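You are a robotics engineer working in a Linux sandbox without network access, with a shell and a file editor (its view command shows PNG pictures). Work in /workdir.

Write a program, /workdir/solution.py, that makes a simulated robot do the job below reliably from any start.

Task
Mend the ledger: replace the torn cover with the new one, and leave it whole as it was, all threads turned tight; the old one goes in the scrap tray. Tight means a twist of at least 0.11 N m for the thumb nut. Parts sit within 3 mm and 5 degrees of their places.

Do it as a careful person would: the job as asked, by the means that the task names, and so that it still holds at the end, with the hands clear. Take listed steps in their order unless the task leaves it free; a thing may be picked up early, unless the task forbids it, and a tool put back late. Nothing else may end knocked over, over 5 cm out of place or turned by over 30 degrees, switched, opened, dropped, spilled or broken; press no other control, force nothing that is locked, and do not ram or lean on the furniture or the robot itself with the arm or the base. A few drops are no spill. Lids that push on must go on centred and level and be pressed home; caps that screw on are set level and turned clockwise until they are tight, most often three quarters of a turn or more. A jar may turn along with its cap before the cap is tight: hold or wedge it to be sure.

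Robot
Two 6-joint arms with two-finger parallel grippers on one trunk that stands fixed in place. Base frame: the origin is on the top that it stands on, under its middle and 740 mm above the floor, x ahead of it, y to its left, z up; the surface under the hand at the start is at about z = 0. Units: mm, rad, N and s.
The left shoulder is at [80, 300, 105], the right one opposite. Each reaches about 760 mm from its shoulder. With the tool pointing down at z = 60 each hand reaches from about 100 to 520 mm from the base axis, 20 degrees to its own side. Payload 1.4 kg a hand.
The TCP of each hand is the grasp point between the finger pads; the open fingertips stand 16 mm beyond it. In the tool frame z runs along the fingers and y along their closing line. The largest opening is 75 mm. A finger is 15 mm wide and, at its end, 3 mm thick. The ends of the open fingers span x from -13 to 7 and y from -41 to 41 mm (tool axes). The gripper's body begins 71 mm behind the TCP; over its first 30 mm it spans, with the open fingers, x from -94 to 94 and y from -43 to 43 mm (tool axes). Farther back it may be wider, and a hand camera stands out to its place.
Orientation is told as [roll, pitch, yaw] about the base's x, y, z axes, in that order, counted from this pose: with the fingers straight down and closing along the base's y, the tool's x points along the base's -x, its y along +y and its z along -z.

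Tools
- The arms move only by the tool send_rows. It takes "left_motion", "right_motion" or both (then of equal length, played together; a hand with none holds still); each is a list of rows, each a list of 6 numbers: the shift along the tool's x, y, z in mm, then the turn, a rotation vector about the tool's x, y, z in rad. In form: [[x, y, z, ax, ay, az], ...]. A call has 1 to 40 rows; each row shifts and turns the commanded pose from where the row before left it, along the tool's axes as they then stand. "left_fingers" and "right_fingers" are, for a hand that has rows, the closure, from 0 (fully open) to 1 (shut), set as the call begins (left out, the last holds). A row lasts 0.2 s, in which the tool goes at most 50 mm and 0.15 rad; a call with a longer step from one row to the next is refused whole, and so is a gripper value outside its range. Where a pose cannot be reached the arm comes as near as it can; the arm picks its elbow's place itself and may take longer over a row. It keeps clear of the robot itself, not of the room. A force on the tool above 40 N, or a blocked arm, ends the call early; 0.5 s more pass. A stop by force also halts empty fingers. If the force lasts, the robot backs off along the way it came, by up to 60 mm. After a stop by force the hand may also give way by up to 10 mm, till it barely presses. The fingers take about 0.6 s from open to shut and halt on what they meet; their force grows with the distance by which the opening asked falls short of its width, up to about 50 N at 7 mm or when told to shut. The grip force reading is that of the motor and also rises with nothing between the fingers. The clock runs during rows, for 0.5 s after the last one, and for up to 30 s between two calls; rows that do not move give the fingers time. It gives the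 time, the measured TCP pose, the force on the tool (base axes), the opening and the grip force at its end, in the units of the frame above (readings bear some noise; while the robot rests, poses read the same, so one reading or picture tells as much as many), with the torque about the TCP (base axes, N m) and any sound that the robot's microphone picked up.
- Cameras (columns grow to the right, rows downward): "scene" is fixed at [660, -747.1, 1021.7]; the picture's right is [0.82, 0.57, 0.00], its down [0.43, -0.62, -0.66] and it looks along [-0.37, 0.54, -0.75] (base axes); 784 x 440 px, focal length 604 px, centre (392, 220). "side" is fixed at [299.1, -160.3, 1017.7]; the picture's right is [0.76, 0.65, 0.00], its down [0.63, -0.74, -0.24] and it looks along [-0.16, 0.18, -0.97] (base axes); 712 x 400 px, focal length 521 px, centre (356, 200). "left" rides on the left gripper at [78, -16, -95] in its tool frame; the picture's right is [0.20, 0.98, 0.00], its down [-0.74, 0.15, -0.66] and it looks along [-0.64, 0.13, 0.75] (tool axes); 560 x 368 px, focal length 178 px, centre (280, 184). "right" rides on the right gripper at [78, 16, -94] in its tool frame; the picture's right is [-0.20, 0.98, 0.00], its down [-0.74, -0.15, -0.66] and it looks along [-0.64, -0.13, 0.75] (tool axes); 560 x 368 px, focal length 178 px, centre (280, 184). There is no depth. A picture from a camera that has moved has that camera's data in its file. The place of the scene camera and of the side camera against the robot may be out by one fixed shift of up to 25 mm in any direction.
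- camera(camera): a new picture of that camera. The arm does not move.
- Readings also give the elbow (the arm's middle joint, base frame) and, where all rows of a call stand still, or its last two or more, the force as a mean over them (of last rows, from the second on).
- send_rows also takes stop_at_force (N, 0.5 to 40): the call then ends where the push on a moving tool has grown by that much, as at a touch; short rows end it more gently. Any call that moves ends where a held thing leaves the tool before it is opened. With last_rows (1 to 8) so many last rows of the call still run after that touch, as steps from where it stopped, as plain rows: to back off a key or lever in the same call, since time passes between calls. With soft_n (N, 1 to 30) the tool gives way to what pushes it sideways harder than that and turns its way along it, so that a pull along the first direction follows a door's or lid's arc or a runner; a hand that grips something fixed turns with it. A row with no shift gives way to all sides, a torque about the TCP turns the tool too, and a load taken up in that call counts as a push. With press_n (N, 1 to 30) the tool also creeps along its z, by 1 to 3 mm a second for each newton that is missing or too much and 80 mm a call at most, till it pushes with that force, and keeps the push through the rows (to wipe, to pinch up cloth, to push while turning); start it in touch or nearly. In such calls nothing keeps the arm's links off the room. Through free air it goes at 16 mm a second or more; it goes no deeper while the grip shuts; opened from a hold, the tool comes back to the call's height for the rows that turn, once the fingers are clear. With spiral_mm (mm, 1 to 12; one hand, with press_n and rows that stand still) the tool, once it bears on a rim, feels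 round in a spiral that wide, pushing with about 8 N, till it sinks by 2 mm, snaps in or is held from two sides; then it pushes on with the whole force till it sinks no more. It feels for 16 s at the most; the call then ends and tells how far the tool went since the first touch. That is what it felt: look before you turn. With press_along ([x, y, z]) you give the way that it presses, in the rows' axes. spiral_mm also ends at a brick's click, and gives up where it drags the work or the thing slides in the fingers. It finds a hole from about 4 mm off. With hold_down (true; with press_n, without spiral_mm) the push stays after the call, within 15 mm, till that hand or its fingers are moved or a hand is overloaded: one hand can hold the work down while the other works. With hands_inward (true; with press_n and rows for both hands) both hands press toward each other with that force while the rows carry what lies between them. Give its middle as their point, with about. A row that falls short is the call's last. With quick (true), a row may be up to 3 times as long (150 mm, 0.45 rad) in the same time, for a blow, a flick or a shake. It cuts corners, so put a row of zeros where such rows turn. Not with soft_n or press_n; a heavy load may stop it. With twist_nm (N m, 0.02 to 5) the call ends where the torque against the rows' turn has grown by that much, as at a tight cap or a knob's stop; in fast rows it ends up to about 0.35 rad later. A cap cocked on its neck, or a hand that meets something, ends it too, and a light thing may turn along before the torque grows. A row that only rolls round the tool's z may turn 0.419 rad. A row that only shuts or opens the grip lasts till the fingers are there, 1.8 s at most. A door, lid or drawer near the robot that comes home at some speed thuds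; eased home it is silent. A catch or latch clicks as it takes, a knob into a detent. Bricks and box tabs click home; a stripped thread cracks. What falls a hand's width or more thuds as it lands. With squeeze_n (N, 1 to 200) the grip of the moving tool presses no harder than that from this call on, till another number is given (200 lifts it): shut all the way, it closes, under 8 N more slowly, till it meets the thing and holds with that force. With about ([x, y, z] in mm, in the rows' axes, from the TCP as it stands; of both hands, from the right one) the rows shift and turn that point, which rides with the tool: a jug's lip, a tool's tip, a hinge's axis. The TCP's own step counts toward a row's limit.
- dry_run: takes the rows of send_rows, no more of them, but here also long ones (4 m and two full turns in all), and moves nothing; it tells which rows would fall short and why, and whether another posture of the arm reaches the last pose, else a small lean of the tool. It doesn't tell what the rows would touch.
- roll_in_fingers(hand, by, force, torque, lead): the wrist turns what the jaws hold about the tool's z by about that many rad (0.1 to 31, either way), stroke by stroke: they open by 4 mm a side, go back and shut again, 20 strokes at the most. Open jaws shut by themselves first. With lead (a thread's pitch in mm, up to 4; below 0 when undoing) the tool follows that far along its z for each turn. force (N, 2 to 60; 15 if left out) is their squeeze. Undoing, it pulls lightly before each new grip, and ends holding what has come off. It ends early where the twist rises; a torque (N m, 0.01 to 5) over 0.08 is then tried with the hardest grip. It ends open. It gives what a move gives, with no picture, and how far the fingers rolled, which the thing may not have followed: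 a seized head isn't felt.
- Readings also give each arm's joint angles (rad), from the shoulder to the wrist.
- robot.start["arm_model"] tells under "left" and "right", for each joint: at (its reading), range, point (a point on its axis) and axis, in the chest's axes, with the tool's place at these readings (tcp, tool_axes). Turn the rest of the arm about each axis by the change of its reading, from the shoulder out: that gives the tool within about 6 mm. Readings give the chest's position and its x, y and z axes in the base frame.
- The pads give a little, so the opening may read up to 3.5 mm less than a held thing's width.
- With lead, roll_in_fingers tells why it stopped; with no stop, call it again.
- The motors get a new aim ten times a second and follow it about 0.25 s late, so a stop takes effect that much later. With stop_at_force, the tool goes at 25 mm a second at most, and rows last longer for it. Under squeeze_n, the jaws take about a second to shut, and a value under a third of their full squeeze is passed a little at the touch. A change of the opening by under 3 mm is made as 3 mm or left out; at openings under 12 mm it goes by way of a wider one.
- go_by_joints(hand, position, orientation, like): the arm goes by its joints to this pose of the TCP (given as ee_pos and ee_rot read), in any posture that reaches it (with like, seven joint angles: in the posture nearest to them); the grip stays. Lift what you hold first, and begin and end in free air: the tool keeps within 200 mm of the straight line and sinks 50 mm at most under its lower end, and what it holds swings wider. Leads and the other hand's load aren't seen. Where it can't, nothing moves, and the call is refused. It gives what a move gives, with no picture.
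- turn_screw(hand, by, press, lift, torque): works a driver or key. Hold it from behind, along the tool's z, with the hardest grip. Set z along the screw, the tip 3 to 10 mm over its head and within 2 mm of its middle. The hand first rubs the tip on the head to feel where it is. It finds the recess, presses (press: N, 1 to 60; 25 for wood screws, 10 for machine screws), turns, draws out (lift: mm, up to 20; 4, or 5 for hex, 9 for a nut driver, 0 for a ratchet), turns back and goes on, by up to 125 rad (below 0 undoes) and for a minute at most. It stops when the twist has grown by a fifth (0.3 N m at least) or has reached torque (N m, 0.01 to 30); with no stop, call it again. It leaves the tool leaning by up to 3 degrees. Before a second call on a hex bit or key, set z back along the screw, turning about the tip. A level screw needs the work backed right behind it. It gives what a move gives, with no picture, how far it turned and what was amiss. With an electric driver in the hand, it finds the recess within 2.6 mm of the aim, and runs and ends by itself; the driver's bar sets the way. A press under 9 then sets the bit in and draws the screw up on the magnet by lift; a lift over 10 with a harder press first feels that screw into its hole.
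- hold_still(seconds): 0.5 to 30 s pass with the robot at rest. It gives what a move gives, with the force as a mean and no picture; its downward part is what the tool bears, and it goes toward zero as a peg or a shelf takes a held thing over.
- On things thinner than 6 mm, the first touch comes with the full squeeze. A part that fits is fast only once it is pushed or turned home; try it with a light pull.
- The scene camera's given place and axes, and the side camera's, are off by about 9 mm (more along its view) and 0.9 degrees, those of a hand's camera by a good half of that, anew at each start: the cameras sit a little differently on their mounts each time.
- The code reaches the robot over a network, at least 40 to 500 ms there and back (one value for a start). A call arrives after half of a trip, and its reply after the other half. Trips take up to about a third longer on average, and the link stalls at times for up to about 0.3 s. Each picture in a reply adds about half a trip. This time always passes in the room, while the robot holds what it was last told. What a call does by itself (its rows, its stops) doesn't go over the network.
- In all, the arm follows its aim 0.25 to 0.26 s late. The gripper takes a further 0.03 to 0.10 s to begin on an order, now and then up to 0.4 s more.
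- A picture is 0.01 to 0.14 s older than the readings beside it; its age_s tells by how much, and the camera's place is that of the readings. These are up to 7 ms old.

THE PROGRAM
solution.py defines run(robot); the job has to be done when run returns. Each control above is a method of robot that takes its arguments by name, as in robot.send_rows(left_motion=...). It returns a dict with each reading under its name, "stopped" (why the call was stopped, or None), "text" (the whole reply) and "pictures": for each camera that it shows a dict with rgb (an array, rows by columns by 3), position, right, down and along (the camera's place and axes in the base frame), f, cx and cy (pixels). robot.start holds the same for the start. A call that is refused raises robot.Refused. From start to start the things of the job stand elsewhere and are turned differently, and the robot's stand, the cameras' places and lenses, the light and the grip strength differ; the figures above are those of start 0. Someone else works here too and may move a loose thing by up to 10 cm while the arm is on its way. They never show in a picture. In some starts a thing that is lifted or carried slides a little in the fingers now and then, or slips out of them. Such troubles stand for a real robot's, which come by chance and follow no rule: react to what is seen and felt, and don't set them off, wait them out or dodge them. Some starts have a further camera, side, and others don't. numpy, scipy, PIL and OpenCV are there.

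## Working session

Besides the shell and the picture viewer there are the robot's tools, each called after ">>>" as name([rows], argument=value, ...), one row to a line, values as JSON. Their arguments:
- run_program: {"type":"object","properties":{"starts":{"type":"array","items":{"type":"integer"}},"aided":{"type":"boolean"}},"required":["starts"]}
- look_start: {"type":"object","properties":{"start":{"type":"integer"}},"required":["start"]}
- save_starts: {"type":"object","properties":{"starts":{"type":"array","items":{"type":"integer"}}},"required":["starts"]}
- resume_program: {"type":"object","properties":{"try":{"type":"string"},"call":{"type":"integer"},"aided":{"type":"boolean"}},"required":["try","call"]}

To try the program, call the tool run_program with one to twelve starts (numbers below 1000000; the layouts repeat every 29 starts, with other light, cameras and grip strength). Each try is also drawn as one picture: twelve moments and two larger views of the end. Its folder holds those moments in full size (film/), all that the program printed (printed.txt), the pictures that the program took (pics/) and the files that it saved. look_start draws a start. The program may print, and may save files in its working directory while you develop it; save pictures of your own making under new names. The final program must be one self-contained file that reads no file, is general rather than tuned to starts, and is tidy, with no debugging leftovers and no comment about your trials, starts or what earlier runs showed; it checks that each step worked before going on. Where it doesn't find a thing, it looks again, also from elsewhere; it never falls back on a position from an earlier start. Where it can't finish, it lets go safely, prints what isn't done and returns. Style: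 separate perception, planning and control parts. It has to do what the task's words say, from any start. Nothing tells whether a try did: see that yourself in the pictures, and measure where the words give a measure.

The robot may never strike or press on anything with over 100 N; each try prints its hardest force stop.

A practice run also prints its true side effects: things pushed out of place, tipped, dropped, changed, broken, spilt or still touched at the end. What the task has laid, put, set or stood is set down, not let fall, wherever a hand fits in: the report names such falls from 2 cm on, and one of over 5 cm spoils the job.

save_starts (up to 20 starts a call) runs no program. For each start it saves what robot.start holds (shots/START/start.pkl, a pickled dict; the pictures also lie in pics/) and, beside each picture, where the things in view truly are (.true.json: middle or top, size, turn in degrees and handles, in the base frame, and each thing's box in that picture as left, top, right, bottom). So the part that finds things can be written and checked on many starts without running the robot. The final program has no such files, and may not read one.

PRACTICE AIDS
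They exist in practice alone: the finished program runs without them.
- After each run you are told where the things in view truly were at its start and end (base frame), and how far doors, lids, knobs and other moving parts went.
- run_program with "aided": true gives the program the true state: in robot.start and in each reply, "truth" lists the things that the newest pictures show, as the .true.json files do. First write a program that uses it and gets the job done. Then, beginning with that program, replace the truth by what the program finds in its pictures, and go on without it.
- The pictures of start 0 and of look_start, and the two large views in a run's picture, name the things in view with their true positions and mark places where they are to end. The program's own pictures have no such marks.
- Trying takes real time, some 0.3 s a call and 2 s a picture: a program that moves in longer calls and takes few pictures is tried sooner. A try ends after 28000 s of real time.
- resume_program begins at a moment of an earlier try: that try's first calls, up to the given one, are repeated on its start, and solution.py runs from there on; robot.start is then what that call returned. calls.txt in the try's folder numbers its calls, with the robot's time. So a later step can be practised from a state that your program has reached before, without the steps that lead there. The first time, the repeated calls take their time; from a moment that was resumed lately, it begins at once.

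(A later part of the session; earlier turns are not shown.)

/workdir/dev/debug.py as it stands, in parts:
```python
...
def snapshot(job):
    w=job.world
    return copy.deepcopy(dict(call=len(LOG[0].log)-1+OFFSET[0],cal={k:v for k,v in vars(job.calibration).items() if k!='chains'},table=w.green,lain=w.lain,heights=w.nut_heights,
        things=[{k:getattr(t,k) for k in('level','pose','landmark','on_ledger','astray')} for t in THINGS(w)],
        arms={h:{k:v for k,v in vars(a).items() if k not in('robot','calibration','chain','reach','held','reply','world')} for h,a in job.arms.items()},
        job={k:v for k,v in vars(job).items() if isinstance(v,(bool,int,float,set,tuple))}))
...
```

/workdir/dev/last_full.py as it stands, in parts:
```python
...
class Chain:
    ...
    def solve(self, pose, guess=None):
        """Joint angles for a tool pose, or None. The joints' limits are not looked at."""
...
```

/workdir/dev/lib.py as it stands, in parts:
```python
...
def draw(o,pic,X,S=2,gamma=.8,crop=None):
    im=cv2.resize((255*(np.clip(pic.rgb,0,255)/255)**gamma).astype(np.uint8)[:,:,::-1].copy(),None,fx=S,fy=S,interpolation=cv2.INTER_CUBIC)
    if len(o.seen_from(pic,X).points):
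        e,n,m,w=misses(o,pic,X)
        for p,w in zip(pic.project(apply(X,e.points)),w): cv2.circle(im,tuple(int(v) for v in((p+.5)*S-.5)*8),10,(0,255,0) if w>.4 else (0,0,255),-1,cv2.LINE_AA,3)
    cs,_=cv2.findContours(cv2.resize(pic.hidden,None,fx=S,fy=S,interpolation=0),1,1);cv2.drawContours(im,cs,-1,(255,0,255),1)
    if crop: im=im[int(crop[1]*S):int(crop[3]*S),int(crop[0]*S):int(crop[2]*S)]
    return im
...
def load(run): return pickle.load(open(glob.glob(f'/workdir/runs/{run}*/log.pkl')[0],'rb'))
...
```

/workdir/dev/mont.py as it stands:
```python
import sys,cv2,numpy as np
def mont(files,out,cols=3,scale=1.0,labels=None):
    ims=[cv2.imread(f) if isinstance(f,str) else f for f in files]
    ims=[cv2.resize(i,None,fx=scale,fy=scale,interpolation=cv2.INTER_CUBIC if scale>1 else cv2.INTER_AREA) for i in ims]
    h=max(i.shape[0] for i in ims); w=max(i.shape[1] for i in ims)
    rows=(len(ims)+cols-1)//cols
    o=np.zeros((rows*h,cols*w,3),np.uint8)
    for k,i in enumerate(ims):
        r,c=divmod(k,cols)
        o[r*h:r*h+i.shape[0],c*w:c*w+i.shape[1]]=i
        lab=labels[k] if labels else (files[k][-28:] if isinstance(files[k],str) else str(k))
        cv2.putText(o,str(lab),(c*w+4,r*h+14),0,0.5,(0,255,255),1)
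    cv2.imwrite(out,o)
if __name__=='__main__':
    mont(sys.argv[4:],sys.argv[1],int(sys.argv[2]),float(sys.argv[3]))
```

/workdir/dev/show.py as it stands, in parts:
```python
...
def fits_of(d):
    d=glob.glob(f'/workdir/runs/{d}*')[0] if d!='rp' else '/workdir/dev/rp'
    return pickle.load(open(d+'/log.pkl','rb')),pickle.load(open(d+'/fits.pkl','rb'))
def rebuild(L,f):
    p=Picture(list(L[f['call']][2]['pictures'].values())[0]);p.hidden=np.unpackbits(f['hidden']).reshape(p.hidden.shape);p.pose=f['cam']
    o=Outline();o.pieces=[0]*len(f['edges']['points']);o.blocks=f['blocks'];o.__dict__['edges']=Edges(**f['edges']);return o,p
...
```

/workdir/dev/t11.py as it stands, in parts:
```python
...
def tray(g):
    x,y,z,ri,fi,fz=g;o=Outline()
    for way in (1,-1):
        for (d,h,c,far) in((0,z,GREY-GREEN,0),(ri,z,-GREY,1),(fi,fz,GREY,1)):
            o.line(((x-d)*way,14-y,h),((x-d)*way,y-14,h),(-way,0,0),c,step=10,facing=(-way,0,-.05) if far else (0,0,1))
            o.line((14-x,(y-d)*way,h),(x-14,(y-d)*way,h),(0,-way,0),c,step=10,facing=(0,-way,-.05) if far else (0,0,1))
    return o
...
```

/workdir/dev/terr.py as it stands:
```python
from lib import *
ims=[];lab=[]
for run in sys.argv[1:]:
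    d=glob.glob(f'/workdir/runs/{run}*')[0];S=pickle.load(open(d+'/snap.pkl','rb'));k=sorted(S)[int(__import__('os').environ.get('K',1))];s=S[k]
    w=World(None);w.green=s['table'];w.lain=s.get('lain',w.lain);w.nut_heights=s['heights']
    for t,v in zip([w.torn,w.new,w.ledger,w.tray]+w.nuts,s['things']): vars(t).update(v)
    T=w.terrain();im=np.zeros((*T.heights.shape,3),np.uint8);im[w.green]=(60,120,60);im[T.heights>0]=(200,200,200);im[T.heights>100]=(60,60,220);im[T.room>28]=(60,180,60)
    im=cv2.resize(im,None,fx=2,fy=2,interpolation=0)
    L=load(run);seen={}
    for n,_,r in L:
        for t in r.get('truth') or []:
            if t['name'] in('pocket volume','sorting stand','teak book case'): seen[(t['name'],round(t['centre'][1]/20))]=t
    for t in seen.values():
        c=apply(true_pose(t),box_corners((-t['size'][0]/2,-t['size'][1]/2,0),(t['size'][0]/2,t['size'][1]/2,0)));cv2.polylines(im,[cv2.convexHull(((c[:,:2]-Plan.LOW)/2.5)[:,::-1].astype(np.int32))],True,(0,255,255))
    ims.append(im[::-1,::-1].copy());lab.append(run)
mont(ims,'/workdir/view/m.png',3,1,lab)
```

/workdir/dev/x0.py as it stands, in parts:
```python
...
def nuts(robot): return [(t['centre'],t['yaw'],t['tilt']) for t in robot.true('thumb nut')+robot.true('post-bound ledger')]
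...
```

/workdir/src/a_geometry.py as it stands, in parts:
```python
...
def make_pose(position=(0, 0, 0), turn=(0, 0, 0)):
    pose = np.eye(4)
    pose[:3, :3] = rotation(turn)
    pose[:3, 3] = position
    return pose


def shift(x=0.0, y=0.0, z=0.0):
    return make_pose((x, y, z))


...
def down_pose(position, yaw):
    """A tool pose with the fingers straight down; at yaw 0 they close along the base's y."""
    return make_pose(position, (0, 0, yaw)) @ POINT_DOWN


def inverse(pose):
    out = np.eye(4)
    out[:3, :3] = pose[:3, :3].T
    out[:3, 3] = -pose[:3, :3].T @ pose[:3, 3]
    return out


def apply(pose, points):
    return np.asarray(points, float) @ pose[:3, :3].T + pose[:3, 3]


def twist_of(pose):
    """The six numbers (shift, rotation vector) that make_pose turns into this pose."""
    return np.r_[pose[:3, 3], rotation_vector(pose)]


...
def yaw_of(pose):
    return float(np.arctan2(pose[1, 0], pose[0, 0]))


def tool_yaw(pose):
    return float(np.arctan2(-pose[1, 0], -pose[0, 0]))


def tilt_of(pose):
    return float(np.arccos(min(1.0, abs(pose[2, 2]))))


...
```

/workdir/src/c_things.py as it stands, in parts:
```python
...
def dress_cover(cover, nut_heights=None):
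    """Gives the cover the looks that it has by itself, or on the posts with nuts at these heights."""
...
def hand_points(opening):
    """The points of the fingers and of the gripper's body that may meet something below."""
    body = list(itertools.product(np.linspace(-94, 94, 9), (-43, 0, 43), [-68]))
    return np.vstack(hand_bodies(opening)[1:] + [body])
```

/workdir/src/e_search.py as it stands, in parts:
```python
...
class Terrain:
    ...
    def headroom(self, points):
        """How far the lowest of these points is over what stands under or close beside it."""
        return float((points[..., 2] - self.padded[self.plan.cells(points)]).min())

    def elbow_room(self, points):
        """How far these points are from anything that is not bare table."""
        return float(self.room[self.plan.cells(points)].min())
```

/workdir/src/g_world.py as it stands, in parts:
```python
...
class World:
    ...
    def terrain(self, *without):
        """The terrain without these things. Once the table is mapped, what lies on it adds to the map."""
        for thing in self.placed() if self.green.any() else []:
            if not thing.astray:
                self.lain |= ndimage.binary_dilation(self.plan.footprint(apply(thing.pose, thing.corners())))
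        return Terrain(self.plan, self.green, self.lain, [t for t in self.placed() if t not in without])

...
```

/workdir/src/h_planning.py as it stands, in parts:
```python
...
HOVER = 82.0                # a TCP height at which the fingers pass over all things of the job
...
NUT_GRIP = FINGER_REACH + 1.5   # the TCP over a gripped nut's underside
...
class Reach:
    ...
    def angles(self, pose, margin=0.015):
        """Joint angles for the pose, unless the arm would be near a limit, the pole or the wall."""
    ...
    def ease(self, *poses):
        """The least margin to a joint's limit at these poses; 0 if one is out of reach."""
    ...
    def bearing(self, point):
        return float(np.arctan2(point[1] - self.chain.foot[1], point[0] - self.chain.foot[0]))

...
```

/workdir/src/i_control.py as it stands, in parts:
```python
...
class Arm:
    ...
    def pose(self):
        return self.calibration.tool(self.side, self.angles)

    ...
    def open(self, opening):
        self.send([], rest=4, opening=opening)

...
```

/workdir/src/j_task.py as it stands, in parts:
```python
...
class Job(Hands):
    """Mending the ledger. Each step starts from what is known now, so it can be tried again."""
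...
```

```bash
cd /workdir; awk '$1>=68 && $1<=92' runs/020_start2/trace.txt | cut -c1-250; echo; awk '$1>=160 && $1<=190' runs/020_start27/trace.txt | cut -c1-250
```

```text
 68   send l {} (196.1 185.3 64.8 y72.9 t0.7) lag [0.4 -0.1 6.0 | -0.6 -0.2 0.8] F [-0.22 -0.32 -3.32] M [-0.17  0.04 -0.05] w 22.9 
 69   send l {} (196.5 186.4 66.4 y73.2 t1.0) lag [-0.4 0.0 7.4 | -0.7 -0.6 0.6] F [ 0.27 -0.18 -7.51] M [-0.04  0.09 -0.01] w 22.9 
 70 comes_up False (197.1 186.6 64.3 y73.2 t0.9) [ 0.7 -0.7  3.1] <348 207 39 y96 t0> <209 192 45 y-9 t0>
 72   send l {'opening': 0, 'twist_nm': 0.11} (197.5 187.8 64.7 y73.0 t1.1) lag [-2.6 -1.0 -1.2 | -0.6 -1.0 0.7] F [-1.   0.5 -0.5] M [ 0.   -0.03 -0.02] w 22.7 
 73   send l {} (197.0 188.3 65.8 y73.2 t1.0) lag [-2.6 -0.2 2.4 | -0.3 -0.9 0.5] F [ 0.52  0.4  -0.93] M [ 0.04  0.   -0.03] w 22.7 
 74   send l {} (197.8 188.3 69.6 y73.3 t0.9) lag [-2.9 -1.0 1.6 | -0.3 -0.8 0.4] F [-0.81  0.09 -1.57] M [ 0.02 -0.02 -0.01] w 22.7 
 75   send l {} (197.6 188.8 72.1 y73.4 t1.0) lag [-3.3 -0.5 2.1 | -0.5 -0.8 0.3] F [-0.94 -0.12 -1.36] M [ 0.06 -0.04  0.  ] w 22.7 
 75 comes_up True (197.6 188.8 72.1 y73.4 t1.0) [-0.94 -0.12 -1.36] <348 206 39 y96 t0> <208 190 53 y-140 t1>
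 75 == put_aside t=243 left
 75 == carry t=243 left
 77 held thumb nut [-1.0 0.1 -1.7 | -0.0 -0.0 0.0] <348 206 39 y96 t0> <208 192 59 y-141 t1>
 77   settled [-0.5 1.1 0.5 | -0.6 -0.8 0.4]
 79 !! trouble the left arm did not get where it was sent
 79 == clear_hands t=253
 79 == put_aside t=253 left
 79 == carry t=253 left
 81 held thumb nut [-1.0 0.0 -1.6 | 0.0 -0.0 0.0] <348 206 39 y96 t0> <178 228 47 y114 t1>
 81   settled [0.2 -0.1 -0.3 | -0.2 0.4 0.2]
 82 !! trouble the left arm did not get where it was sent
 83   send l {'stop_at_force': 6} (170.0 221.3 65.2 y-32.7 t0.1) lag [-4.0 1.3 -48.4 | 0.0 -0.5 0.3] F [ 0.3  0.9 -0.2] M [0.   0.02 0.01] w 22.7 
 84   send l {'opening': 42} (169.8 221.4 64.8 y-32.6 t0.1) lag [-3.7 1.3 -48.1 | 0.0 -0.5 0.1] F [ 0.83 -0.07  0.55] M [ 0.01 -0.03 -0.01] w 41.6 
 85 !! trouble the left arm did not get where it was sent
 85 == clear_hands t=266
 86   send l {'opening': 42} (171.0 219.4 128.8 y-32.7 t0.2) lag [-0.0 0.0 -0.1 | 0.0 0.0 0.0] F [-0.22  0.18 -0.57] M [ 0.02 -0.01  0.05] w 41.6 
 86 STEP fetch_fallen_nut at call 86
 86 == find t=268 thumb nut
 88 sight l thumb nut True (167.0 222.2 5.1 y-32.7 t0.0) 20/1.00 <348 206 39 y96 t0> <179 226 0 y114 t0>
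 88 == fetch_fallen_nut t=269 0
 88 == pick_nut t=269 thumb nut
 88 !! trouble no hand can take the thumb nut
 88 == clear_hands t=269
 89   send l {'opening': 42} (190.9 205.2 136.2 y-35.3 t0.1) lag [1.8 -0.7 -1.2 | -0.0 -0.2 -0.3] F [-0.42  0.68 -0.74] M [-0.03  0.03 -0.02] w 41.6 
 89 STEP fetch_fallen_nut at call 89
 89 == find t=271 thumb nut
 91 sight l thumb nut True (167.4 222.3 4.9 y-32.7 t0.0) 19/1.00 <348 206 39 y96 t0> <179 226 0 y114 t0>
 91 == fetch_fallen_nut t=273 0
 91 == pick_nut t=273 thumb nut
 91 !! trouble no hand can take the thumb nut
 91 == clear_hands t=273
 92   send l {'opening': 42} (190.3 204.6 136.5 y-36.0 t0.1) lag [0.0 -0.2 -1.5 | 0.1 -0.2 -0.1] F [ 0.01  0.33 -0.27] M [-0.02  0.03 -0.01] w 41.6 
 92 STEP fetch_fallen_nut at call 92
 92 == find t=275 thumb nut

160   send r {} (82.1 -82.0 66.4 y84.0 t0.9) lag [2.1 -0.6 1.7 | -0.6 0.3 0.3] F [-0.17 -1.1  -1.17] M [ 0.05  0.02 -0.04] w 23.0 
161   send r {} (81.9 -82.3 68.6 y84.1 t1.0) lag [2.5 -0.5 2.4 | -0.6 0.5 0.3] F [ 0.11 -0.26 -1.47] M [ 0.05  0.05 -0.04] w 23.0 
161 comes_up True (81.9 -82.3 68.6 y84.1 t1.0) [ 0.11 -0.26 -1.47] <226 -11 39 y119 t0> <103 -79 51 y146 t1>
161 == put_aside t=411 right
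161 == carry t=411 right
163 held thumb nut [-0.3 0.1 -0.6 | -0.0 -0.0 0.0] <226 -11 39 y119 t0> <103 -83 57 y146 t1>
165   settled [1.3 -0.6 -1.1 | 0.3 0.0 0.1]
167 held thumb nut [-0.3 0.2 -0.3 | -0.0 -0.0 0.0] <226 -11 39 y119 t0> <120 24 12 y145 t1>
167 == set_down t=419 right 42
168   settled [0.9 0.7 -1.6 | 0.2 -0.0 0.1]
169   send r {'stop_at_force': 4} (99.7 20.1 18.1 y82.6 t0.2) lag [0.2 -0.5 -0.1 | -0.2 -0.1 -0.2] F [-0.7  0.7  0.5] M [-0.08  0.02 -0.02] w 23.0 STOP row 6 (right hand): the force on the tool changed by as much as 
170   send r {'opening': 42} (99.8 18.6 18.1 y82.5 t0.5) lag [1.8 -0.2 -0.1 | -0.1 0.3 -0.3] F [-0.1  -0.77 -0.4 ] M [-0.01  0.03  0.02] w 41.8 
172 sight r thumb nut True (98.5 20.1 0.0 y82.6 t0.0) 23/1.00 <226 -11 39 y119 t0> <120 23 0 y144 t0>
172 STEP take_nut_off at call 172
172 == take_nut_off t=427 1
172 == reach_round_nut t=427 1
172   reset [1.5 -0.3 3.3 | -0.4 0.8 -0.3]
175 !! trouble the left arm did not get where it was sent
176 !! trouble the left arm did not get where it was sent
178 sight l torn cover False  55/0.32 77/0.40 59/0.44 64/0.43 67/0.42 
178 == find t=449 torn cover
179 !! trouble the left arm did not get where it was sent
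179 == clear_hands t=454
180   send l {'opening': 75.0} (210.0 366.9 216.7 y10.9 t18.1) lag [-0.0 0.1 0.0 | -0.0 -0.0 -0.1] F [ 1.31 -0.1   0.44] M [0.02 0.02 0.01] w 75.0 
180 STEP take_nut_off at call 180
180 == find t=456 torn cover
183 sight r torn cover True (186.2 -90.0 27.0 y120.0 t0.0) 166/1.00 <208 -87 27 y121 t0>
183 == take_nut_off t=462 1
183 == reach_round_nut t=462 1
185 !! trouble the left arm did not get where it was sent
186 !! trouble the left arm did not get where it was sent
188 sight l torn cover False  53/0.28 55/0.34 55/0.28 59/0.27 78/0.35 
188 == find t=481 torn cover
189 !! trouble the left arm did not get where it was sent
189 == clear_hands t=485
190   send l {'opening': 75.0} (307.0 168.7 189.5 y-15.7 t15.3) lag [1.3 0.5 0.1 | 0.0 0.1 0.0] F [ 1.55 -0.9   0.27] M [ 0.03 -0.03  0.02] w 75.0 
190 STEP take_nut_off at call 190
190 == find t=486 torn cover
```

```bash
cd /workdir/dev; cat >> lib.py <<'E'
def job_at(run,call=None):
    """A Job-like object restored from a snapshot."""
    import types
    d=glob.glob(f'/workdir/runs/{run}')[0];S=pickle.load(open(d+'/snap.pkl','rb'));s=S[call] if call is not None else S[max(S)]
    st=pickle.load(open(d+'/log.pkl','rb'))[0][2]
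    j=Job(types.SimpleNamespace(start=st));w=j.world;vars(j.calibration).update(s['cal']);w.green=s['table'];w.lain=s['lain'];w.nut_heights=s['heights'];vars(j).update(s['job'])
    for h,a in j.arms.items(): vars(a).update(s['arms'][h])
    for t,v in zip([w.torn,w.new,w.ledger,w.tray]+w.nuts,s['things']): vars(t).update(v)
    for c in(w.torn,w.new): dress_cover(c,w.nut_heights if c.on_ledger else None)
    return j
def P(T): return 'None' if T is None else '(%.1f %.1f %.1f y%.1f)'%(*T[:3,3],np.degrees(yaw_of(T) if T[2,2]>0 else tool_yaw(T)))
E
python - <<'E'
from lib import *
for run,call,post in(('020_start1',629,0),('020_start2',86,0),('020_start6',236,0)):
    j=job_at(run,call);w=j.world;nut=w.nuts[post];R=j.arms['left'].reach;T=w.terrain(nut);foot=nut.pose[:3,3]
    print(run,P(nut.pose),nut.astray,nut.level,P(w.tray.pose),'room',T.elbow_room(foot[None]))
    for roll in (0, 0.5, -0.5, 1.0, -1.0, 1.5, -1.5, 1.85, -1.85):
        grip = down_pose(foot + (0, 0, NUT_GRIP), R.bearing(foot) + roll)
        print('  ',roll,'%.2f %.2f'%(R.ease(grip),R.ease(shift(z=HOVER-NUT_GRIP)@grip)),'%.1f'%T.headroom(apply(grip,hand_points(42))),j.calibration.angles('left',grip))
print(R.chain.limits)
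E
```

```text
020_start1 (101.0 162.4 0.0 y-131.8) False 0.0 (288.2 248.0 0.0 y89.9) room 55.0
   0 0.60 0.41 -32.5 [ 1.33 -0.25  2.46  0.83  1.59  0.01]
   0.5 0.58 0.41 -32.5 [ 1.21 -0.27  2.47  0.84  1.59  0.39]
   -0.5 0.59 0.41 -32.5 [ 1.44 -0.26  2.47  0.84  1.59 -0.38]
   1.0 0.54 0.39 -32.5 [ 1.11 -0.32  2.51  0.86  1.59  0.79]
   -1.0 0.55 0.39 -32.5 [ 1.55 -0.31  2.5   0.85  1.59 -0.77]
   1.5 0.49 0.35 -32.5 [ 1.04 -0.41  2.56  0.89  1.59  1.22]
   -1.5 0.50 0.36 -32.5 [ 1.63 -0.4   2.55  0.89  1.59 -1.2 ]
   1.85 0.45 0.32 -32.5 [ 1.02 -0.49  2.6   0.93  1.59  1.55]
   -1.85 0.46 0.32 -32.5 [ 1.65 -0.48  2.59  0.92  1.59 -1.52]
020_start2 (169.2 221.9 0.0 y-32.7) True 0.0 (296.3 391.1 0.0 y89.5) room 25.0
   0 0.57 0.35 -37.5 [ 0.62 -0.27  2.48  0.9   1.59 -0.04]
   0.5 0.56 0.34 -44.5 [ 0.5  -0.29  2.49  0.9   1.6   0.34]
   -0.5 0.56 0.34 -37.5 [ 0.74 -0.29  2.49  0.9   1.59 -0.42]
   1.0 0.52 0.32 -37.5 [ 0.39 -0.34  2.53  0.92  1.6   0.73]
   -1.0 0.53 0.32 -37.5 [ 0.85 -0.35  2.53  0.92  1.59 -0.81]
   1.5 0.00 0.00 -44.5 [ 0.32 -0.43  2.58  0.96  1.6   1.16]
   -1.5 0.48 0.28 -44.5 [ 0.92 -0.43  2.58  0.96  1.59 -1.23]
   1.85 0.00 0.00 -37.5 [ 0.29 -0.5   2.62  1.    1.6   1.48]
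   -1.85 0.44 0.25 -37.5 [ 0.95 -0.51  2.62  1.    1.59 -1.56]
020_start6 (129.3 191.9 0.0 y-143.6) False 0.0 (290.2 295.4 0.0 y89.9) room 30.413812651491096
   0 0.54 0.36 -32.5 [ 0.99 -0.31  2.51  0.88  1.56  0.01]
   0.5 0.53 0.35 -32.5 [ 0.87 -0.33  2.52  0.89  1.56  0.39]
   -0.5 0.53 0.35 -32.5 [ 1.12 -0.33  2.52  0.89  1.56 -0.36]
   1.0 0.50 0.33 -32.5 [ 0.75 -0.38  2.56  0.91  1.56  0.77]
   -1.0 0.50 0.33 -32.5 [ 1.23 -0.39  2.56  0.91  1.56 -0.75]
   1.5 0.45 0.00 -32.5 [ 0.67 -0.47  2.6   0.95  1.56  1.19]
   -1.5 0.45 0.29 -32.5 [ 1.31 -0.48  2.6   0.96  1.56 -1.17]
   1.85 0.00 0.00 -32.5 [ 0.64 -0.55  2.64  1.    1.56  1.51]
   -1.85 0.41 0.25 -32.5 [ 1.33 -0.56  2.64  1.    1.56 -1.5 ]
[[-2.58  3.02]
 [-1.54  2.06]
 [ 0.03  3.05]
 [-1.54  1.54]
 [ 0.03  3.11]
 [-2.06  2.06]]
```

```bash
cd /workdir/dev; python - <<'E'
from lib import *
for run,calls in(('020_start2',(79,83,85)),('020_start27',(173,174,175,176,179))):
    L=load(run)
    for i in calls:
        n,k,r=L[i];print(run,i,n,{a:(b if 'motion' not in a else len(b)) for a,b in k.items()})
        print('   ',[l for l in r['text'].split('\n') if not l.startswith(('chest','time','left_mom','right_mom','left_gr','right_gr','left_con','right_con'))])
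E
K=-1 python terr.py 020_start1 020_start2 020_start6 020_start8 020_start18 020_start27
```

```text
020_start2 79 send_rows {'left_motion': 1}
    ['left_ee_pos: [182.0, 220.8, 68.4]', 'left_ee_rot: [0.026, -0.028, -0.6]', 'left_mean force: [0.66, -0.14, -0.02]', 'left_joint angles: [0.604, -0.33, 0.0, 2.32, 1.124, 1.597, 0.003]', 'left_elbow: [6.1, 337.1, 354.9]', 'right_ee_pos: [279.8, -358.1, 160.7]', 'right_ee_rot: [-0.002, 0.003, -0.248]', 'right_mean force: [-0.14, -0.14, 0.26]', 'right_joint angles: [-0.257, 0.007, 0.0, 1.677, 1.461, 1.573, -0.009]', 'right_elbow: [80.9, -304.9, 369.2]', "left joints allow a turn about the tool's z of: [0.0, -2.269]"]
020_start2 83 send_rows {'left_motion': 25, 'stop_at_force': 6}
    ['left_ee_pos: [183.4, 219.4, 67.4]', 'left_ee_rot: [0.026, -0.035, -0.609]', 'left_joint angles: [0.607, -0.328, 0.0, 2.321, 1.114, 1.597, 0.0]', 'left_elbow: [6.9, 336.9, 355.2]', 'right_ee_pos: [279.8, -358.1, 160.7]', 'right_ee_rot: [-0.002, 0.003, -0.248]', 'right_joint angles: [-0.257, 0.007, 0.0, 1.677, 1.461, 1.573, -0.009]', 'right_elbow: [80.9, -304.9, 369.2]', "left joints allow a turn about the tool's z of: [0.0, -2.269]"]
020_start2 85 send_rows {'left_motion': 9}
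    ['left_ee_pos: [185.0, 219.1, 131.1]', 'left_ee_rot: [0.022, -0.033, -0.607]', 'left_mean force: [-0.59, -0.05, -0.64]', 'left_joint angles: [0.6, -0.335, 0.0, 2.073, 1.37, 1.593, -0.007]', 'left_elbow: [5.0, 338.1, 354.1]', 'right_ee_pos: [279.8, -358.1, 160.7]', 'right_ee_rot: [-0.002, 0.003, -0.248]', 'right_mean force: [0.23, -0.16, 0.1]', 'right_joint angles: [-0.257, 0.007, 0.0, 1.677, 1.461, 1.573, -0.009]', 'right_elbow: [80.9, -304.9, 369.2]', "left joints allow a turn about the tool's z of: [2.269, -2.269]"]
020_start27 173 go_by_joints {'hand': 'right', 'position': [98.47314440770478, 39.35158893853725, 86.22358683566141], 'orientation': [0.03984883861133659, -0.06991980241530138, 1.4032105581032321], 'like': [1.435, 0.37, 0.0, 1.529, 1.171, 1.536, 0.031]}
    ['left_ee_pos: [281.4, 356.3, 163.9]', 'left_ee_rot: [0.001, -0.009, 0.251]', 'left_joint angles: [-0.248, 0.002, 0.0, 1.667, 1.463, 1.573, 0.003]', 'left_elbow: [80.0, 304.9, 369.0]', 'right_ee_pos: [98.6, 38.5, 86.4]', 'right_ee_rot: [0.038, -0.071, 1.405]', 'right_joint angles: [1.436, 0.37, 0.0, 1.527, 1.171, 1.534, 0.031]', 'right_elbow: [75.8, -185.1, 351.2]']
020_start27 174 send_rows {'right_motion': 27}
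    ['left_ee_pos: [281.4, 356.3, 163.9]', 'left_ee_rot: [0.001, -0.009, 0.251]', 'left_mean force: [0.06, 0.07, -0.06]', 'left_joint angles: [-0.248, 0.002, 0.0, 1.667, 1.463, 1.573, 0.003]', 'left_elbow: [80.0, 304.9, 369.0]', 'right_ee_pos: [283.4, -355.2, 161.2]', 'right_ee_rot: [0.0, 0.007, -0.243]', 'right_mean force: [1.19, -0.22, 0.49]', 'right_joint angles: [-0.243, 0.021, 0.0, 1.662, 1.466, 1.571, 0.002]', 'right_elbow: [85.1, -306.1, 369.0]', "right joints allow a turn about the tool's z of: [2.094, -2.094]"]
020_start27 175 send_rows {'left_motion': 25}
    ['left_ee_pos: [165.4, -120.0, 55.6]', 'left_ee_rot: [-0.119, -0.021, -1.248]', 'left_mean force: [3.05, 4.7, 6.05]', 'left_joint angles: [1.276, 0.853, 0.0, 0.89, 1.374, 1.452, 0.028]', 'left_elbow: [123.2, 90.0, 279.1]', 'right_ee_pos: [283.3, -355.2, 161.2]', 'right_ee_rot: [0.0, 0.007, -0.244]', 'right_mean force: [1.04, -0.04, 0.48]', 'right_joint angles: [-0.243, 0.021, 0.0, 1.662, 1.466, 1.571, 0.002]', 'right_elbow: [85.1, -306.1, 369.0]', "left joints allow a turn about the tool's z of: [2.094, -2.094]"]
020_start27 176 send_rows {'left_motion': 20}
    ['left_ee_pos: [199.4, -144.9, 56.7]', 'left_ee_rot: [-0.209, 0.112, 0.108]', 'left_mean force: [9.19, 3.27, 19.3]', 'left_joint angles: [1.117, 0.682, 0.0, 1.222, 1.075, 1.396, 1.251]', 'left_elbow: [141.9, 131.9, 310.3]', 'right_ee_pos: [283.2, -355.3, 161.2]', 'right_ee_rot: [0.0, 0.007, -0.244]', 'right_mean force: [0.69, -0.12, 0.36]', 'right_joint angles: [-0.243, 0.021, 0.0, 1.663, 1.466, 1.571, 0.002]', 'right_elbow: [85.1, -306.1, 369.0]', "left joints allow a turn about the tool's z of: [3.491, -0.698]"]
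020_start27 179 send_rows {'left_motion': 23}
    ['left_ee_pos: [269.3, 346.4, 144.3]', 'left_ee_rot: [0.127, 0.112, 0.239]', 'left_mean force: [1.71, -0.06, 0.62]', 'left_joint angles: [-0.147, 0.056, 0.0, 1.723, 1.487, 1.688, 0.093]', 'left_elbow: [94.0, 305.0, 369.2]', 'right_ee_pos: [283.0, -355.3, 161.2]', 'right_ee_rot: [0.0, 0.007, -0.244]', 'right_mean force: [0.56, 0.04, 0.03]', 'right_joint angles: [-0.243, 0.021, 0.0, 1.663, 1.466, 1.571, 0.002]', 'right_elbow: [85.1, -306.1, 369.0]', "left joints allow a turn about the tool's z of: [2.094, -1.92]"]
```

```bash
cd /workdir/dev; python - <<'E'
from lib import *
L=load('020_start27')
j=job_at('020_start27',172);a=j.arms['left'];T=a.command
print(P(T),P(a.read),a.is_parked,j.calibration.values['left'])
for i in (175,):
    n,k,r=L[i]
    for row in k['left_motion']:
        T=T@make_pose(row[:3],row[3:]);q=a.chain.solve(T);print(P(T),'%.1f'%np.degrees(tilt_of(T)),q)
print(P(j.world.torn.pose))
E
```

```text
(281.1 357.0 164.3 y14.3) (282.0 355.8 162.0 y14.0) True [ 0.   -0.13 -0.08  0.27  0.17 -0.04  0.   -0.01 -0.    0.    0.    0.    3.18 -1.37 -4.07  0.    0.    0.01  6.24  0.02  4.95  0.   -0.03 -0.  ]
(295.2 340.6 161.6 y10.1) 0.6 [-0.17  0.04  1.64  1.45  1.56  0.  ]
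(308.1 324.3 159.8 y6.3) 1.0 [-0.11  0.08  1.6   1.45  1.56  0.  ]
(319.7 306.5 157.6 y2.6) 1.5 [-0.04  0.12  1.57  1.44  1.55  0.  ]
(330.0 287.3 155.0 y-1.2) 1.9 [0.03 0.16 1.54 1.44 1.54 0.01]
(338.7 266.7 152.1 y-4.9) 2.4 [0.09 0.19 1.5  1.43 1.53 0.01]
(345.7 244.8 148.8 y-8.7) 2.9 [0.16 0.23 1.47 1.43 1.52 0.01]
(351.0 222.0 145.1 y-12.4) 3.4 [0.23 0.27 1.43 1.42 1.51 0.01]
(354.3 198.2 141.0 y-16.2) 3.9 [0.3  0.31 1.4  1.42 1.5  0.01]
(355.6 173.7 136.6 y-19.9) 4.4 [0.36 0.35 1.37 1.41 1.5  0.02]
(354.7 148.6 131.8 y-23.7) 4.9 [0.43 0.39 1.33 1.4  1.49 0.02]
(351.7 123.2 126.7 y-27.4) 5.4 [0.5  0.43 1.3  1.4  1.48 0.02]
(346.4 97.6 121.2 y-31.2) 5.9 [0.56 0.47 1.26 1.39 1.47 0.02]
(338.7 72.1 115.3 y-34.9) 6.4 [0.63 0.5  1.23 1.39 1.46 0.02]
(328.8 46.9 109.2 y-38.7) 6.9 [0.7  0.54 1.2  1.38 1.45 0.02]
(316.6 22.1 102.7 y-42.4) 7.3 [0.77 0.58 1.16 1.38 1.44 0.03]
(302.0 -2.0 95.8 y-46.2) 7.8 [0.83 0.62 1.13 1.37 1.44 0.03]
(285.3 -25.1 88.7 y-49.9) 8.3 [0.9  0.66 1.1  1.37 1.43 0.03]
(266.3 -47.1 81.3 y-53.7) 8.8 [0.97 0.7  1.06 1.36 1.42 0.03]
(245.3 -67.8 73.5 y-57.4) 9.3 [1.04 0.74 1.03 1.35 1.41 0.03]
(222.3 -87.0 65.5 y-61.2) 9.8 [1.1  0.78 0.99 1.35 1.4  0.04]
(197.4 -104.4 57.2 y-64.9) 10.3 [1.17 0.81 0.96 1.34 1.39 0.04]
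(170.8 -119.9 48.7 y-68.7) 10.8 [1.24 0.85 0.93 1.34 1.38 0.04]
(142.7 -133.3 39.9 y-72.4) 11.3 [1.3  0.89 0.89 1.33 1.38 0.04]
(142.7 -133.3 39.9 y-72.4) 11.3 [1.3  0.89 0.89 1.33 1.38 0.04]
(142.7 -133.3 39.9 y-72.4) 11.3 [1.3  0.89 0.89 1.33 1.38 0.04]
(176.1 -107.8 27.0 y117.7)
```

View /workdir/view/m.png

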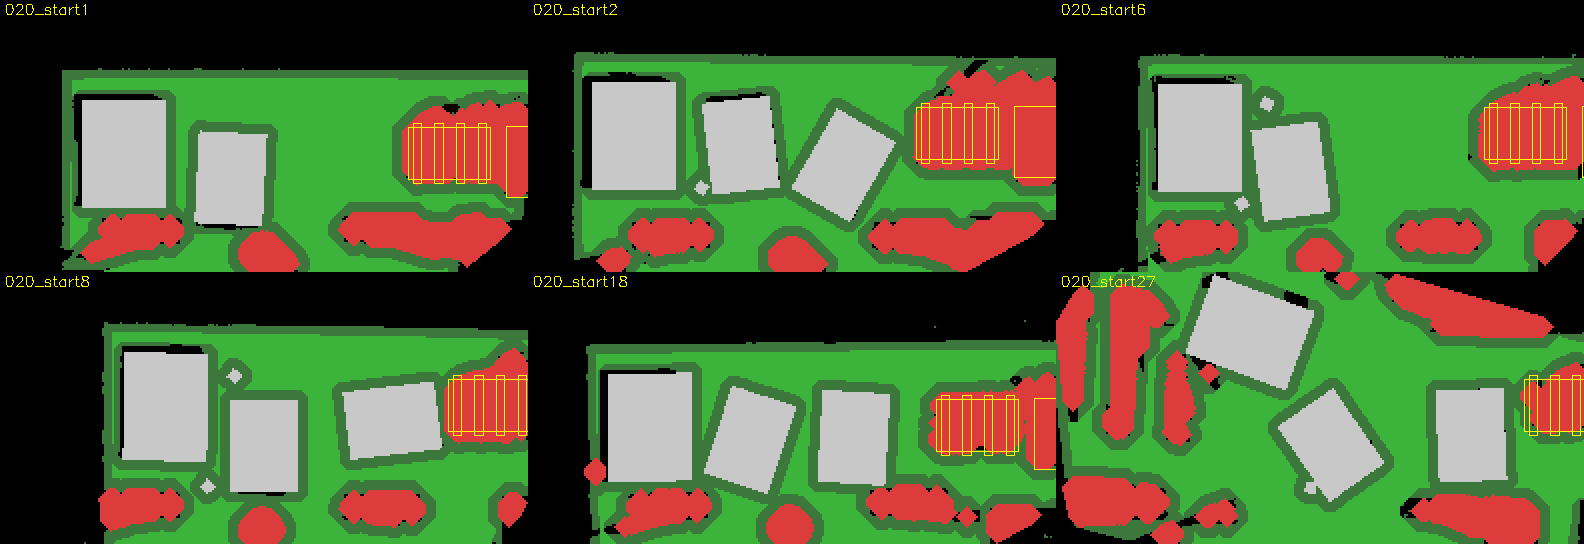

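```bash
cd /workdir; awk '$1<=42' runs/020_start27/trace.txt | cut -c1-200; cat src/d_edges.py
```

```text
  0 STEP survey at call 0
  0 == survey t=0
  2 sight l torn cover False  42/0.48 50/0.40 
  2 sight l new cover False   
  4 sight l torn cover False  68/0.65 70/0.50 25/0.21 27/0.22 
  4 sight l new cover True (208.7 -294.8 0.0 y86.6 t0.0) 72/0.80 97/0.70 <253 -378 0 y93 t0>
  6 sight l torn cover False  73/0.46 89/0.52 
  6 sight l new cover False  15/0.43 
  8 sight l torn cover False  77/0.54 52/0.28 
  8 sight l new cover False  0/0.00 
 10 sight l torn cover False  40/0.54 42/0.37 
 10 sight l new cover False  0/0.00 
 13 sight r torn cover False   
 13 sight r new cover True (228.8 -367.9 0.0 y90.5 t0.0) 65/0.48 129/0.96 75/0.49 <253 -378 0 y93 t0>
 15 sight r torn cover True (174.7 -97.7 27.0 y114.8 t0.0) 127/0.98 99/0.63 <198 -104 27 y118 t0>
 15 sight r new cover True (231.1 -379.8 0.0 y93.2 t0.0) 68/1.00 <253 -378 0 y93 t0>
 17 sight r torn cover True (177.2 -106.4 27.0 y118.0 t0.0) 175/0.97 <198 -104 27 y118 t0>
 17 sight r new cover False  16/1.00 
 19 sight r torn cover True (177.6 -106.4 27.0 y117.7 t0.0) 174/0.98 <198 -104 27 y118 t0>
 19 sight r new cover False  88/0.75 87/0.74 55/0.29 28/0.50 30/0.32 
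 21 sight r torn cover True (177.3 -107.4 27.0 y117.5 t0.0) 150/0.97 <198 -104 27 y118 t0>
 21 sight r new cover True (228.9 -380.3 0.0 y92.6 t0.0) 172/0.99 <253 -378 0 y93 t0>
 22 sight l scrap tray False  55/0.68 55/0.68 55/0.68 56/0.69 56/0.69 55/0.68 56/0.69 56/0.69 56/0.69 0/0.00 0/0.00 0/0.00 0/0.00 0/0.00 0/0.00 0/0.00 0/0.00 0/0.00 
 22 sight l scrap tray False  39/0.65 39/0.65 39/0.65 39/0.65 39/0.65 39/0.65 39/0.65 39/0.65 39/0.65 15/0.29 15/0.29 15/0.29 17/0.33 17/0.33 17/0.33 18/0.35 18/0.35 18/0.35 
 22 sight l scrap tray False  31/0.52 33/0.55 34/0.57 31/0.52 33/0.55 34/0.57 31/0.52 33/0.55 34/0.57 0/0.00 0/0.00 0/0.00 0/0.00 0/0.00 0/0.00 0/0.00 0/0.00 0/0.00 
 22 sight l scrap tray False  20/0.43 20/0.43 20/0.43 21/0.47 21/0.47 22/0.49 26/0.79 26/0.79 24/0.56 26/0.79 26/0.76 26/0.76 22/0.58 22/0.58 22/0.56 24/0.67 24/0.67 24/0.65 
 22 sight l scrap tray False  34/0.52 34/0.52 50/0.65 51/0.66 51/0.66 52/0.67 51/0.66 51/0.66 51/0.66 33/0.50 33/0.50 34/0.52 33/0.50 33/0.50 33/0.52 33/0.51 33/0.50 33/0.52 
 22 sight r scrap tray False   
 22 sight r scrap tray False  8/0.36 9/0.39 9/0.35 8/0.36 9/0.39 9/0.35 0/0.00 0/0.00 0/0.00 0/0.00 0/0.00 0/0.00 0/0.00 0/0.00 0/0.00 0/0.00 0/0.00 0/0.00 
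 22 sight r scrap tray False  0/0.00 0/0.00 0/0.00 0/0.00 0/0.00 0/0.00 0/0.00 0/0.00 0/0.00 8/0.15 8/0.15 8/0.15 8/0.15 8/0.15 7/0.13 8/0.15 8/0.15 8/0.15 
 22 sight r scrap tray False  20/0.95 20/0.95 20/0.95 19/1.00 19/1.00 19/1.00 17/1.00 17/1.00 17/1.00 0/0.00 0/0.00 0/0.00 0/0.00 0/0.00 0/0.00 0/0.00 0/0.00 0/0.00 
 22 sight r scrap tray False  5/0.33 6/0.38 5/0.33 8/0.50 8/0.50 7/0.44 9/0.53 9/0.53 9/0.53 
 22 == find t=42 scrap tray
 25 sight l scrap tray False  34/0.53 32/0.56 30/0.61 34/0.52 32/0.56 30/0.60 34/0.52 32/0.54 30/0.60 32/0.46 31/0.45 30/0.43 19/0.30 19/0.30 19/0.30 21/0.32 21/0.32 21/0.32 
 27 sight l scrap tray False  30/0.62 30/0.62 30/0.62 30/0.62 30/0.62 30/0.62 30/0.62 30/0.62 30/0.62 20/0.29 26/0.38 26/0.38 27/0.39 27/0.39 26/0.38 28/0.40 27/0.39 26/0.38 
 30 sight r scrap tray False   
 32 sight r scrap tray False   
 36 sight l scrap tray False  30/0.36 29/0.35 29/0.35 30/0.36 29/0.35 29/0.35 29/0.35 29/0.35 29/0.35 34/0.56 33/0.61 31/0.62 34/0.56 33/0.59 31/0.62 34/0.55 33/0.59 31/0.63 
 38 sight l scrap tray True (486.6 172.4 0.0 y159.7 t0.0) 29/0.81 29/0.81 29/0.78 27/0.75 28/0.76 29/0.81 27/0.75 27/0.75 27/0.75 18/0.53 21/0.33 21/0.33 20/0.31 21/0.33 21/0.33 20/0.31 21/0.33 21/0.3
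 38 STEP take_nut_off at call 38
 38 == take_nut_off t=86 0
 38 == reach_round_nut t=86 0
 41 sight r torn cover True (177.1 -107.2 27.0 y117.7 t0.0) 170/0.96 <198 -104 27 y118 t0>


# =====================================================================================
# Perception, first part: fitting the outline of a thing to a picture
# =====================================================================================

class Picture:
    """A picture, its lens, its camera's pose and a mask of what is known to be in the way."""

    def __init__(self, data):
        self.rgb = np.asarray(data["rgb"], np.float32)
        self.focal = data["f"]
        self.centre = np.array([data["cx"], data["cy"]]) - 0.5
        axes = np.array([data["right"], data["down"], data["along"]]).T
        self.pose = make_pose(data["position"], Rotation.from_matrix(axes).as_rotvec())
        self.hidden = np.zeros(self.rgb.shape[:2], np.uint8)

    @cached_property
    def chroma(self):
        """The logarithms of red and of blue over green, less the cast that shows on the table."""
        light = np.log(cv2.blur(self.rgb, (2, 2)) + 8)
        chroma = light[..., [0, 2]] - light[..., [1]]
        table = chroma[np.linalg.norm(chroma - TINTS["green"][0], axis=2) < 0.13]
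        if len(table) > 2000:
            chroma -= np.median(table, axis=0) - TINTS["green"][0]
        return chroma

    def project(self, points):
        """Pixels of points that are given in the camera's axes."""
        return self.focal * points[..., :2] / np.maximum(points[..., 2:], 1e-3) + self.centre

    def sample(self, pixels):
        pixels = pixels.astype(np.float32)
        return cv2.remap(self.rgb, pixels[..., 0], pixels[..., 1], cv2.INTER_CUBIC,
                         borderMode=cv2.BORDER_REPLICATE)

    def shows(self, points):
        """Which of these points, in the camera's axes, lie in the open part of the picture."""
        pixels = self.project(points)
        size = np.array(self.hidden.shape[::-1])
        inside = (points[..., 2] > 20) & ((pixels > 3) & (pixels < size - 4)).all(-1)
        cells = np.clip(pixels, 0, size - 1).astype(int)
        return inside & (self.hidden[cells[..., 1], cells[..., 0]] == 0)

    def hide(self, points, grow=2):
        """Masks the convex body round these points, which are given in the camera's axes."""
        points = points[points[:, 2] > 10]
        if len(points) >= 3:
            hull = cv2.convexHull(np.clip(self.project(points), -4000, 4000).astype(np.int32))
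            cv2.fillConvexPoly(self.hidden, hull, 1)
            cv2.polylines(self.hidden, [hull], True, 1, 2 * grow + 1)


@dataclass
class Edges:
    """Short pieces of edge in a thing's own axes."""
    points: np.ndarray
    along: np.ndarray       # each piece from end to end
    inward: np.ndarray      # toward the side that has the stated contrast
    contrast: np.ndarray    # the colour of that side less the other's
    ridge: np.ndarray       # thin lines rather than steps
    facing: np.ndarray      # a piece is seen only from this side
    radius: np.ndarray      # not 0: the flank of an upright cylinder round the point

    def __getitem__(self, which):
        return Edges(*(values[which] for values in vars(self).values()))


class Outline:
    """The edges of a thing, and the solid blocks of it that may hide some of them."""

    def __init__(self):
        self.pieces, self.blocks = [], []

    def add(self, point, along, inward, contrast, ridge=False, facing=(0, 0, 1), radius=0.0):
        contrast = np.asarray(contrast, float)
        self.pieces.append((point, along, inward, contrast / np.linalg.norm(contrast), ridge,
                            facing, radius))

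    def line(self, start, end, inward, contrast, step=7.0, **kind):
        start, end = np.array(start, float), np.array(end, float)
        count = max(1, round(np.linalg.norm(end - start) / step))
        for k in range(count):
            self.add(start + (end - start) * (k + 0.5) / count, (end - start) / count, inward,
                     contrast, **kind)

    def ring(self, centre, radius, contrast, count=16, half=0):
        """A level circle: all of it, or just its half near the eye (1) or far from it (-1)."""
        for angle in np.arange(count) * 2 * np.pi / count:
            self.add(centre + radius * heading(angle), heading(angle + np.pi / 2) * radius * 0.2,
                     -heading(angle), contrast,
                     facing=half * (heading(angle) - (0, 0, 0.15)) if half else (0, 0, 1))

    def flanks(self, foot, height, radius, contrast, count=4):
        for side, k in itertools.product((-1, 1), range(count)):
            self.add(np.add(foot, (0, 0, height * (k + 0.5) / count)), (0, 0, height / count),
                     (0, 0, 0), contrast, radius=side * radius)

    @cached_property
    def edges(self):
        return Edges(*(np.array(values, float) for values in zip(*self.pieces)))

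    def seen_from(self, picture, pose):
        """The edges that show when the thing has this pose in the camera's axes."""
        eye = inverse(pose)[:3, 3]
        edges = self.edges[np.arange(len(self.pieces))]
        across = np.cross((0, 0, 1), eye - edges.points)
        across /= np.linalg.norm(across, axis=1, keepdims=True) + 1e-9
        edges.points += across * edges.radius[:, None]
        edges.inward -= across * np.sign(edges.radius)[:, None]
        sight = eye - edges.points + 1e-9
        keep = (sight * edges.facing).sum(1) > 0.02 * np.linalg.norm(sight, axis=1)
        for low, high in self.blocks:
            first = (np.array(low) + 0.3 - edges.points) / sight
            second = (np.array(high) - 0.3 - edges.points) / sight
            enter, leave = np.minimum(first, second).max(1), np.maximum(first, second).min(1)
            keep &= (leave <= enter) | (enter <= 0)
        return edges[keep & picture.shows(apply(pose, edges.points))]


@dataclass
class Fit:
    pose: np.ndarray        # of the thing in the camera's axes, held toward the guess
    free_pose: np.ndarray   # the same by the picture alone
    weight: np.ndarray      # the picture's information on a twist in the thing's axes
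    matched: int
    share: float            # of the edges in view, those that were found

    @property
    def is_firm(self):
        """Whether edges were found in enough directions to fix the thing's place."""
        firmness = np.linalg.eigvalsh(self.weight[:2, :2])
        return self.matched * firmness[0] > 2 * firmness.sum()

    @property
    def merit(self):
        return self.matched * self.share ** 2


def edge_candidates(picture, edges, pose, reach):
    """Across each edge: its normal in the picture, and the three best places with their strengths."""
    def pixels(points):
        return picture.project(apply(pose, points))

    middle = pixels(edges.points)
    along = pixels(edges.points + edges.along / 2) - pixels(edges.points - edges.along / 2)
    normals = along[:, ::-1] * [1, -1]
    normals /= np.linalg.norm(normals, axis=1, keepdims=True) + 1e-9
    inward = pixels(edges.points + edges.inward * 0.1) - middle
    normals *= np.where((inward * normals).sum(1) < 0, -1, 1)[:, None]

    offsets = np.arange(-reach - 4, reach + 4.01, 0.5)
    grid = (middle[:, None, None] + offsets[None, :, None, None] * normals[:, None, None]
            + np.linspace(-0.4, 0.4, 5)[None, None, :, None] * along[:, None, None])
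    colours = picture.sample(grid.reshape(len(middle), -1, 2)).reshape(*grid.shape[:3], 3).mean(2)
    signal = np.einsum("nlc,nc->nl", colours, edges.contrast)
    response = np.where(edges.ridge[:, None] > 0,
                        -8 * ndimage.gaussian_filter1d(signal, 2.0, axis=1, order=2),
                        4 * ndimage.gaussian_filter1d(signal, 1.5, axis=1, order=1))
    response /= ndimage.uniform_filter1d(colours.mean(2), 13, axis=1) + 25

    inner = response[:, 8:-8]
    peaks = np.where((inner > response[:, 7:-9]) & (inner >= response[:, 9:-7]) & (inner > 0.04),
                     inner, 0)
    best = np.argsort(-peaks, axis=1)[:, :3]
    strength = np.take_along_axis(peaks, best, 1)
    before, at, after = (np.take_along_axis(response, best + 8 + k, 1) for k in (-1, 0, 1))
    fine = 0.25 * (before - after) / np.minimum(before - 2 * at + after, -1e-9) * (strength > 0)
    return normals, (middle * normals).sum(1)[:, None] + offsets[best + 8] + fine, strength


def edge_slopes(picture, points, normals, pose):
    """How each edge moves across itself with a twist in the thing's axes."""
    seen = apply(pose, points)
    depth = np.maximum(seen[:, 2:], 1.0)
    slope = np.c_[normals / depth, -(normals * seen[:, :2]).sum(1, keepdims=True) / depth ** 2]
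    slope = picture.focal * slope @ pose[:3, :3]
    return np.c_[slope, np.cross(points, slope)]


FIT_STAGES = ((30, (14, 9, 6, 4, 3)), (10, (4, 3, 2)), (4, (1.5, 1.0, 0.7)), (3, (0.7, 0.6, 0.6)))


def fit_outline(outline, picture, guess, spread, first_stage=0):
    """Draws the outline onto the picture's edges, with ever less tolerance for a miss.

    The guess is in the camera's axes; spread tells how far it may be off, as a twist.
    """
    pose, prior = guess.copy(), np.diag(np.asarray(spread, float) ** -2)
    for reach, tolerances in FIT_STAGES[first_stage:]:
        edges = outline.seen_from(picture, pose)
        if len(edges.points) < 4:
            return Fit(guess, guess, np.zeros((6, 6)), 0, 0.0)
        normals, places, strength = edge_candidates(picture, edges, pose, reach)
        for tolerance in np.repeat(tolerances, 3):
            now = (picture.project(apply(pose, edges.points)) * normals).sum(1)
            misses = places - now[:, None]
            belief = np.minimum(strength, 0.3) * np.exp(-0.5 * (misses / tolerance) ** 2)
            belief /= belief.sum(1, keepdims=True) + 0.03
            slopes = edge_slopes(picture, edges.points, normals, pose)
            weight = (slopes.T * belief.sum(1)) @ slopes / tolerance ** 2
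            pull = slopes.T @ (belief * misses).sum(1) / tolerance ** 2
            step = np.linalg.solve(weight + prior, pull - prior @ twist_of(inverse(guess) @ pose))
            last, pose = pose, pose @ make_pose(step[:3], step[3:])
    free = np.linalg.solve(weight + np.diag([1e-3] * 3 + [50.0] * 3), pull)
    found = belief.sum(1) > 0.4
    return Fit(pose, last @ make_pose(free[:3], free[3:]), weight, int(found.sum()), found.mean())
```

```bash
cd /workdir/dev; cat show.py | head -30; python - <<'E'
from show import *
L,F=fits_of('020_start27')
ims=[];lab=[]
for f in [f for f in F if f['call']==4][-2:]:
    o,p=rebuild(L,f);ims.append(draw(o,p,f['pose'],1.5,.9));lab.append(f"{f['matched']}/{f['share']:.2f}")
    print(f['spread'],twist_of(inverse(f['guess'])@f['pose']),(f['cam']@f['pose']).round(2))
mont(ims,'/workdir/view/m.png',2,1,lab)
E
```

```text
"""show.py DIR call[:k] ... draws the fits made on those calls (best, or k-th)."""
from lib import *
def fits_of(d):
    d=glob.glob(f'/workdir/runs/{d}*')[0] if d!='rp' else '/workdir/dev/rp'
    return pickle.load(open(d+'/log.pkl','rb')),pickle.load(open(d+'/fits.pkl','rb'))
def rebuild(L,f):
    p=Picture(list(L[f['call']][2]['pictures'].values())[0]);p.hidden=np.unpackbits(f['hidden']).reshape(p.hidden.shape);p.pose=f['cam']
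    o=Outline();o.pieces=[0]*len(f['edges']['points']);o.blocks=f['blocks'];o.__dict__['edges']=Edges(**f['edges']);return o,p
if __name__=='__main__':
    L,F=fits_of(sys.argv[1]);ims=[];lab=[];zoom=float(os.environ.get('Z',1)) if (os:=__import__('os')) else 1
    for a in sys.argv[2:]:
        c,*k=a.split(':');fs=[f for f in F if f['call']==int(c)]
        if not fs: im=np.asarray(list(L[int(c)][2]['pictures'].values())[0]['rgb'])[:,:,::-1].copy();ims.append(im[:250] if im.shape[1]==560 else cv2.resize(im,(445,250)));lab.append(a);continue
        f=fs[int(k[0])] if k else max(fs,key=lambda f:f['matched']*f['share']);o,p=rebuild(L,f)
        crop=(0,0,560,250) if zoom==1 else (280-280/zoom,max(0,120-125/zoom),280+280/zoom,max(0,120-125/zoom)+250/zoom)
        ims.append(draw(o,p,f['pose'],zoom*1.0,.9,crop));lab.append(f"{a} {f['matched']}/{f['share']:.2f}")
    mont(ims,'/workdir/view/m.png',3 if len(ims)>4 else 2,1,lab)
[34.97 41.51  6.66  0.02  0.01  0.22] [ -0.01 -14.92   0.38  -0.    -0.    -0.23] [[  0.23  -0.97  -0.   382.92]
 [  0.97   0.23  -0.   289.99]
 [  0.    -0.     1.     0.38]
 [  0.     0.     0.     1.  ]]
[34.25 41.51  6.61  0.02  0.01  0.22] [ -0.01 -28.53   0.73  -0.    -0.    -0.23] [[  0.23  -0.97  -0.   382.53]
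 [  0.97   0.23  -0.   289.99]
 [  0.    -0.     1.     0.73]
 [  0.     0.     0.     1.  ]]
```

```bash
cd /workdir/dev; python - <<'E'
from show import *
L,F=fits_of('020_start27')
ims=[];lab=[]
for f in [f for f in F if f['call']==4 and f['matched'] in(72,97)]:
    o,p=rebuild(L,f);ims.append(draw(o,p,f['pose'],1.5,.9));lab.append(f"{f['matched']}/{f['share']:.2f}")
    print(f['spread'],twist_of(inverse(f['guess'])@f['pose']),(f['cam']@f['pose']).round(2),f['cam'][:3,3])
mont(ims,'/workdir/view/m.png',2,1,lab)
E
```

```text
[44.48 64.16 43.44  0.08  0.08  0.22] [-66.27  16.66 -21.61   0.09   0.18  -0.32] [[  -0.     -1.      0.06  240.63]
 [   0.98    0.01    0.19 -386.17]
 [  -0.19    0.06    0.98  -21.61]
 [   0.      0.      0.      1.  ]] [231.19 167.43 249.09]
[44.48 64.16 43.44  0.08  0.08  0.22] [ 65.78 -16.5  -21.4   -0.09  -0.06  -0.29] [[   0.03    1.      0.08  240.64]
 [  -1.      0.02    0.08 -385.66]
 [   0.07   -0.08    0.99  -21.4 ]
 [   0.      0.      0.      1.  ]] [231.19 167.43 249.09]
```

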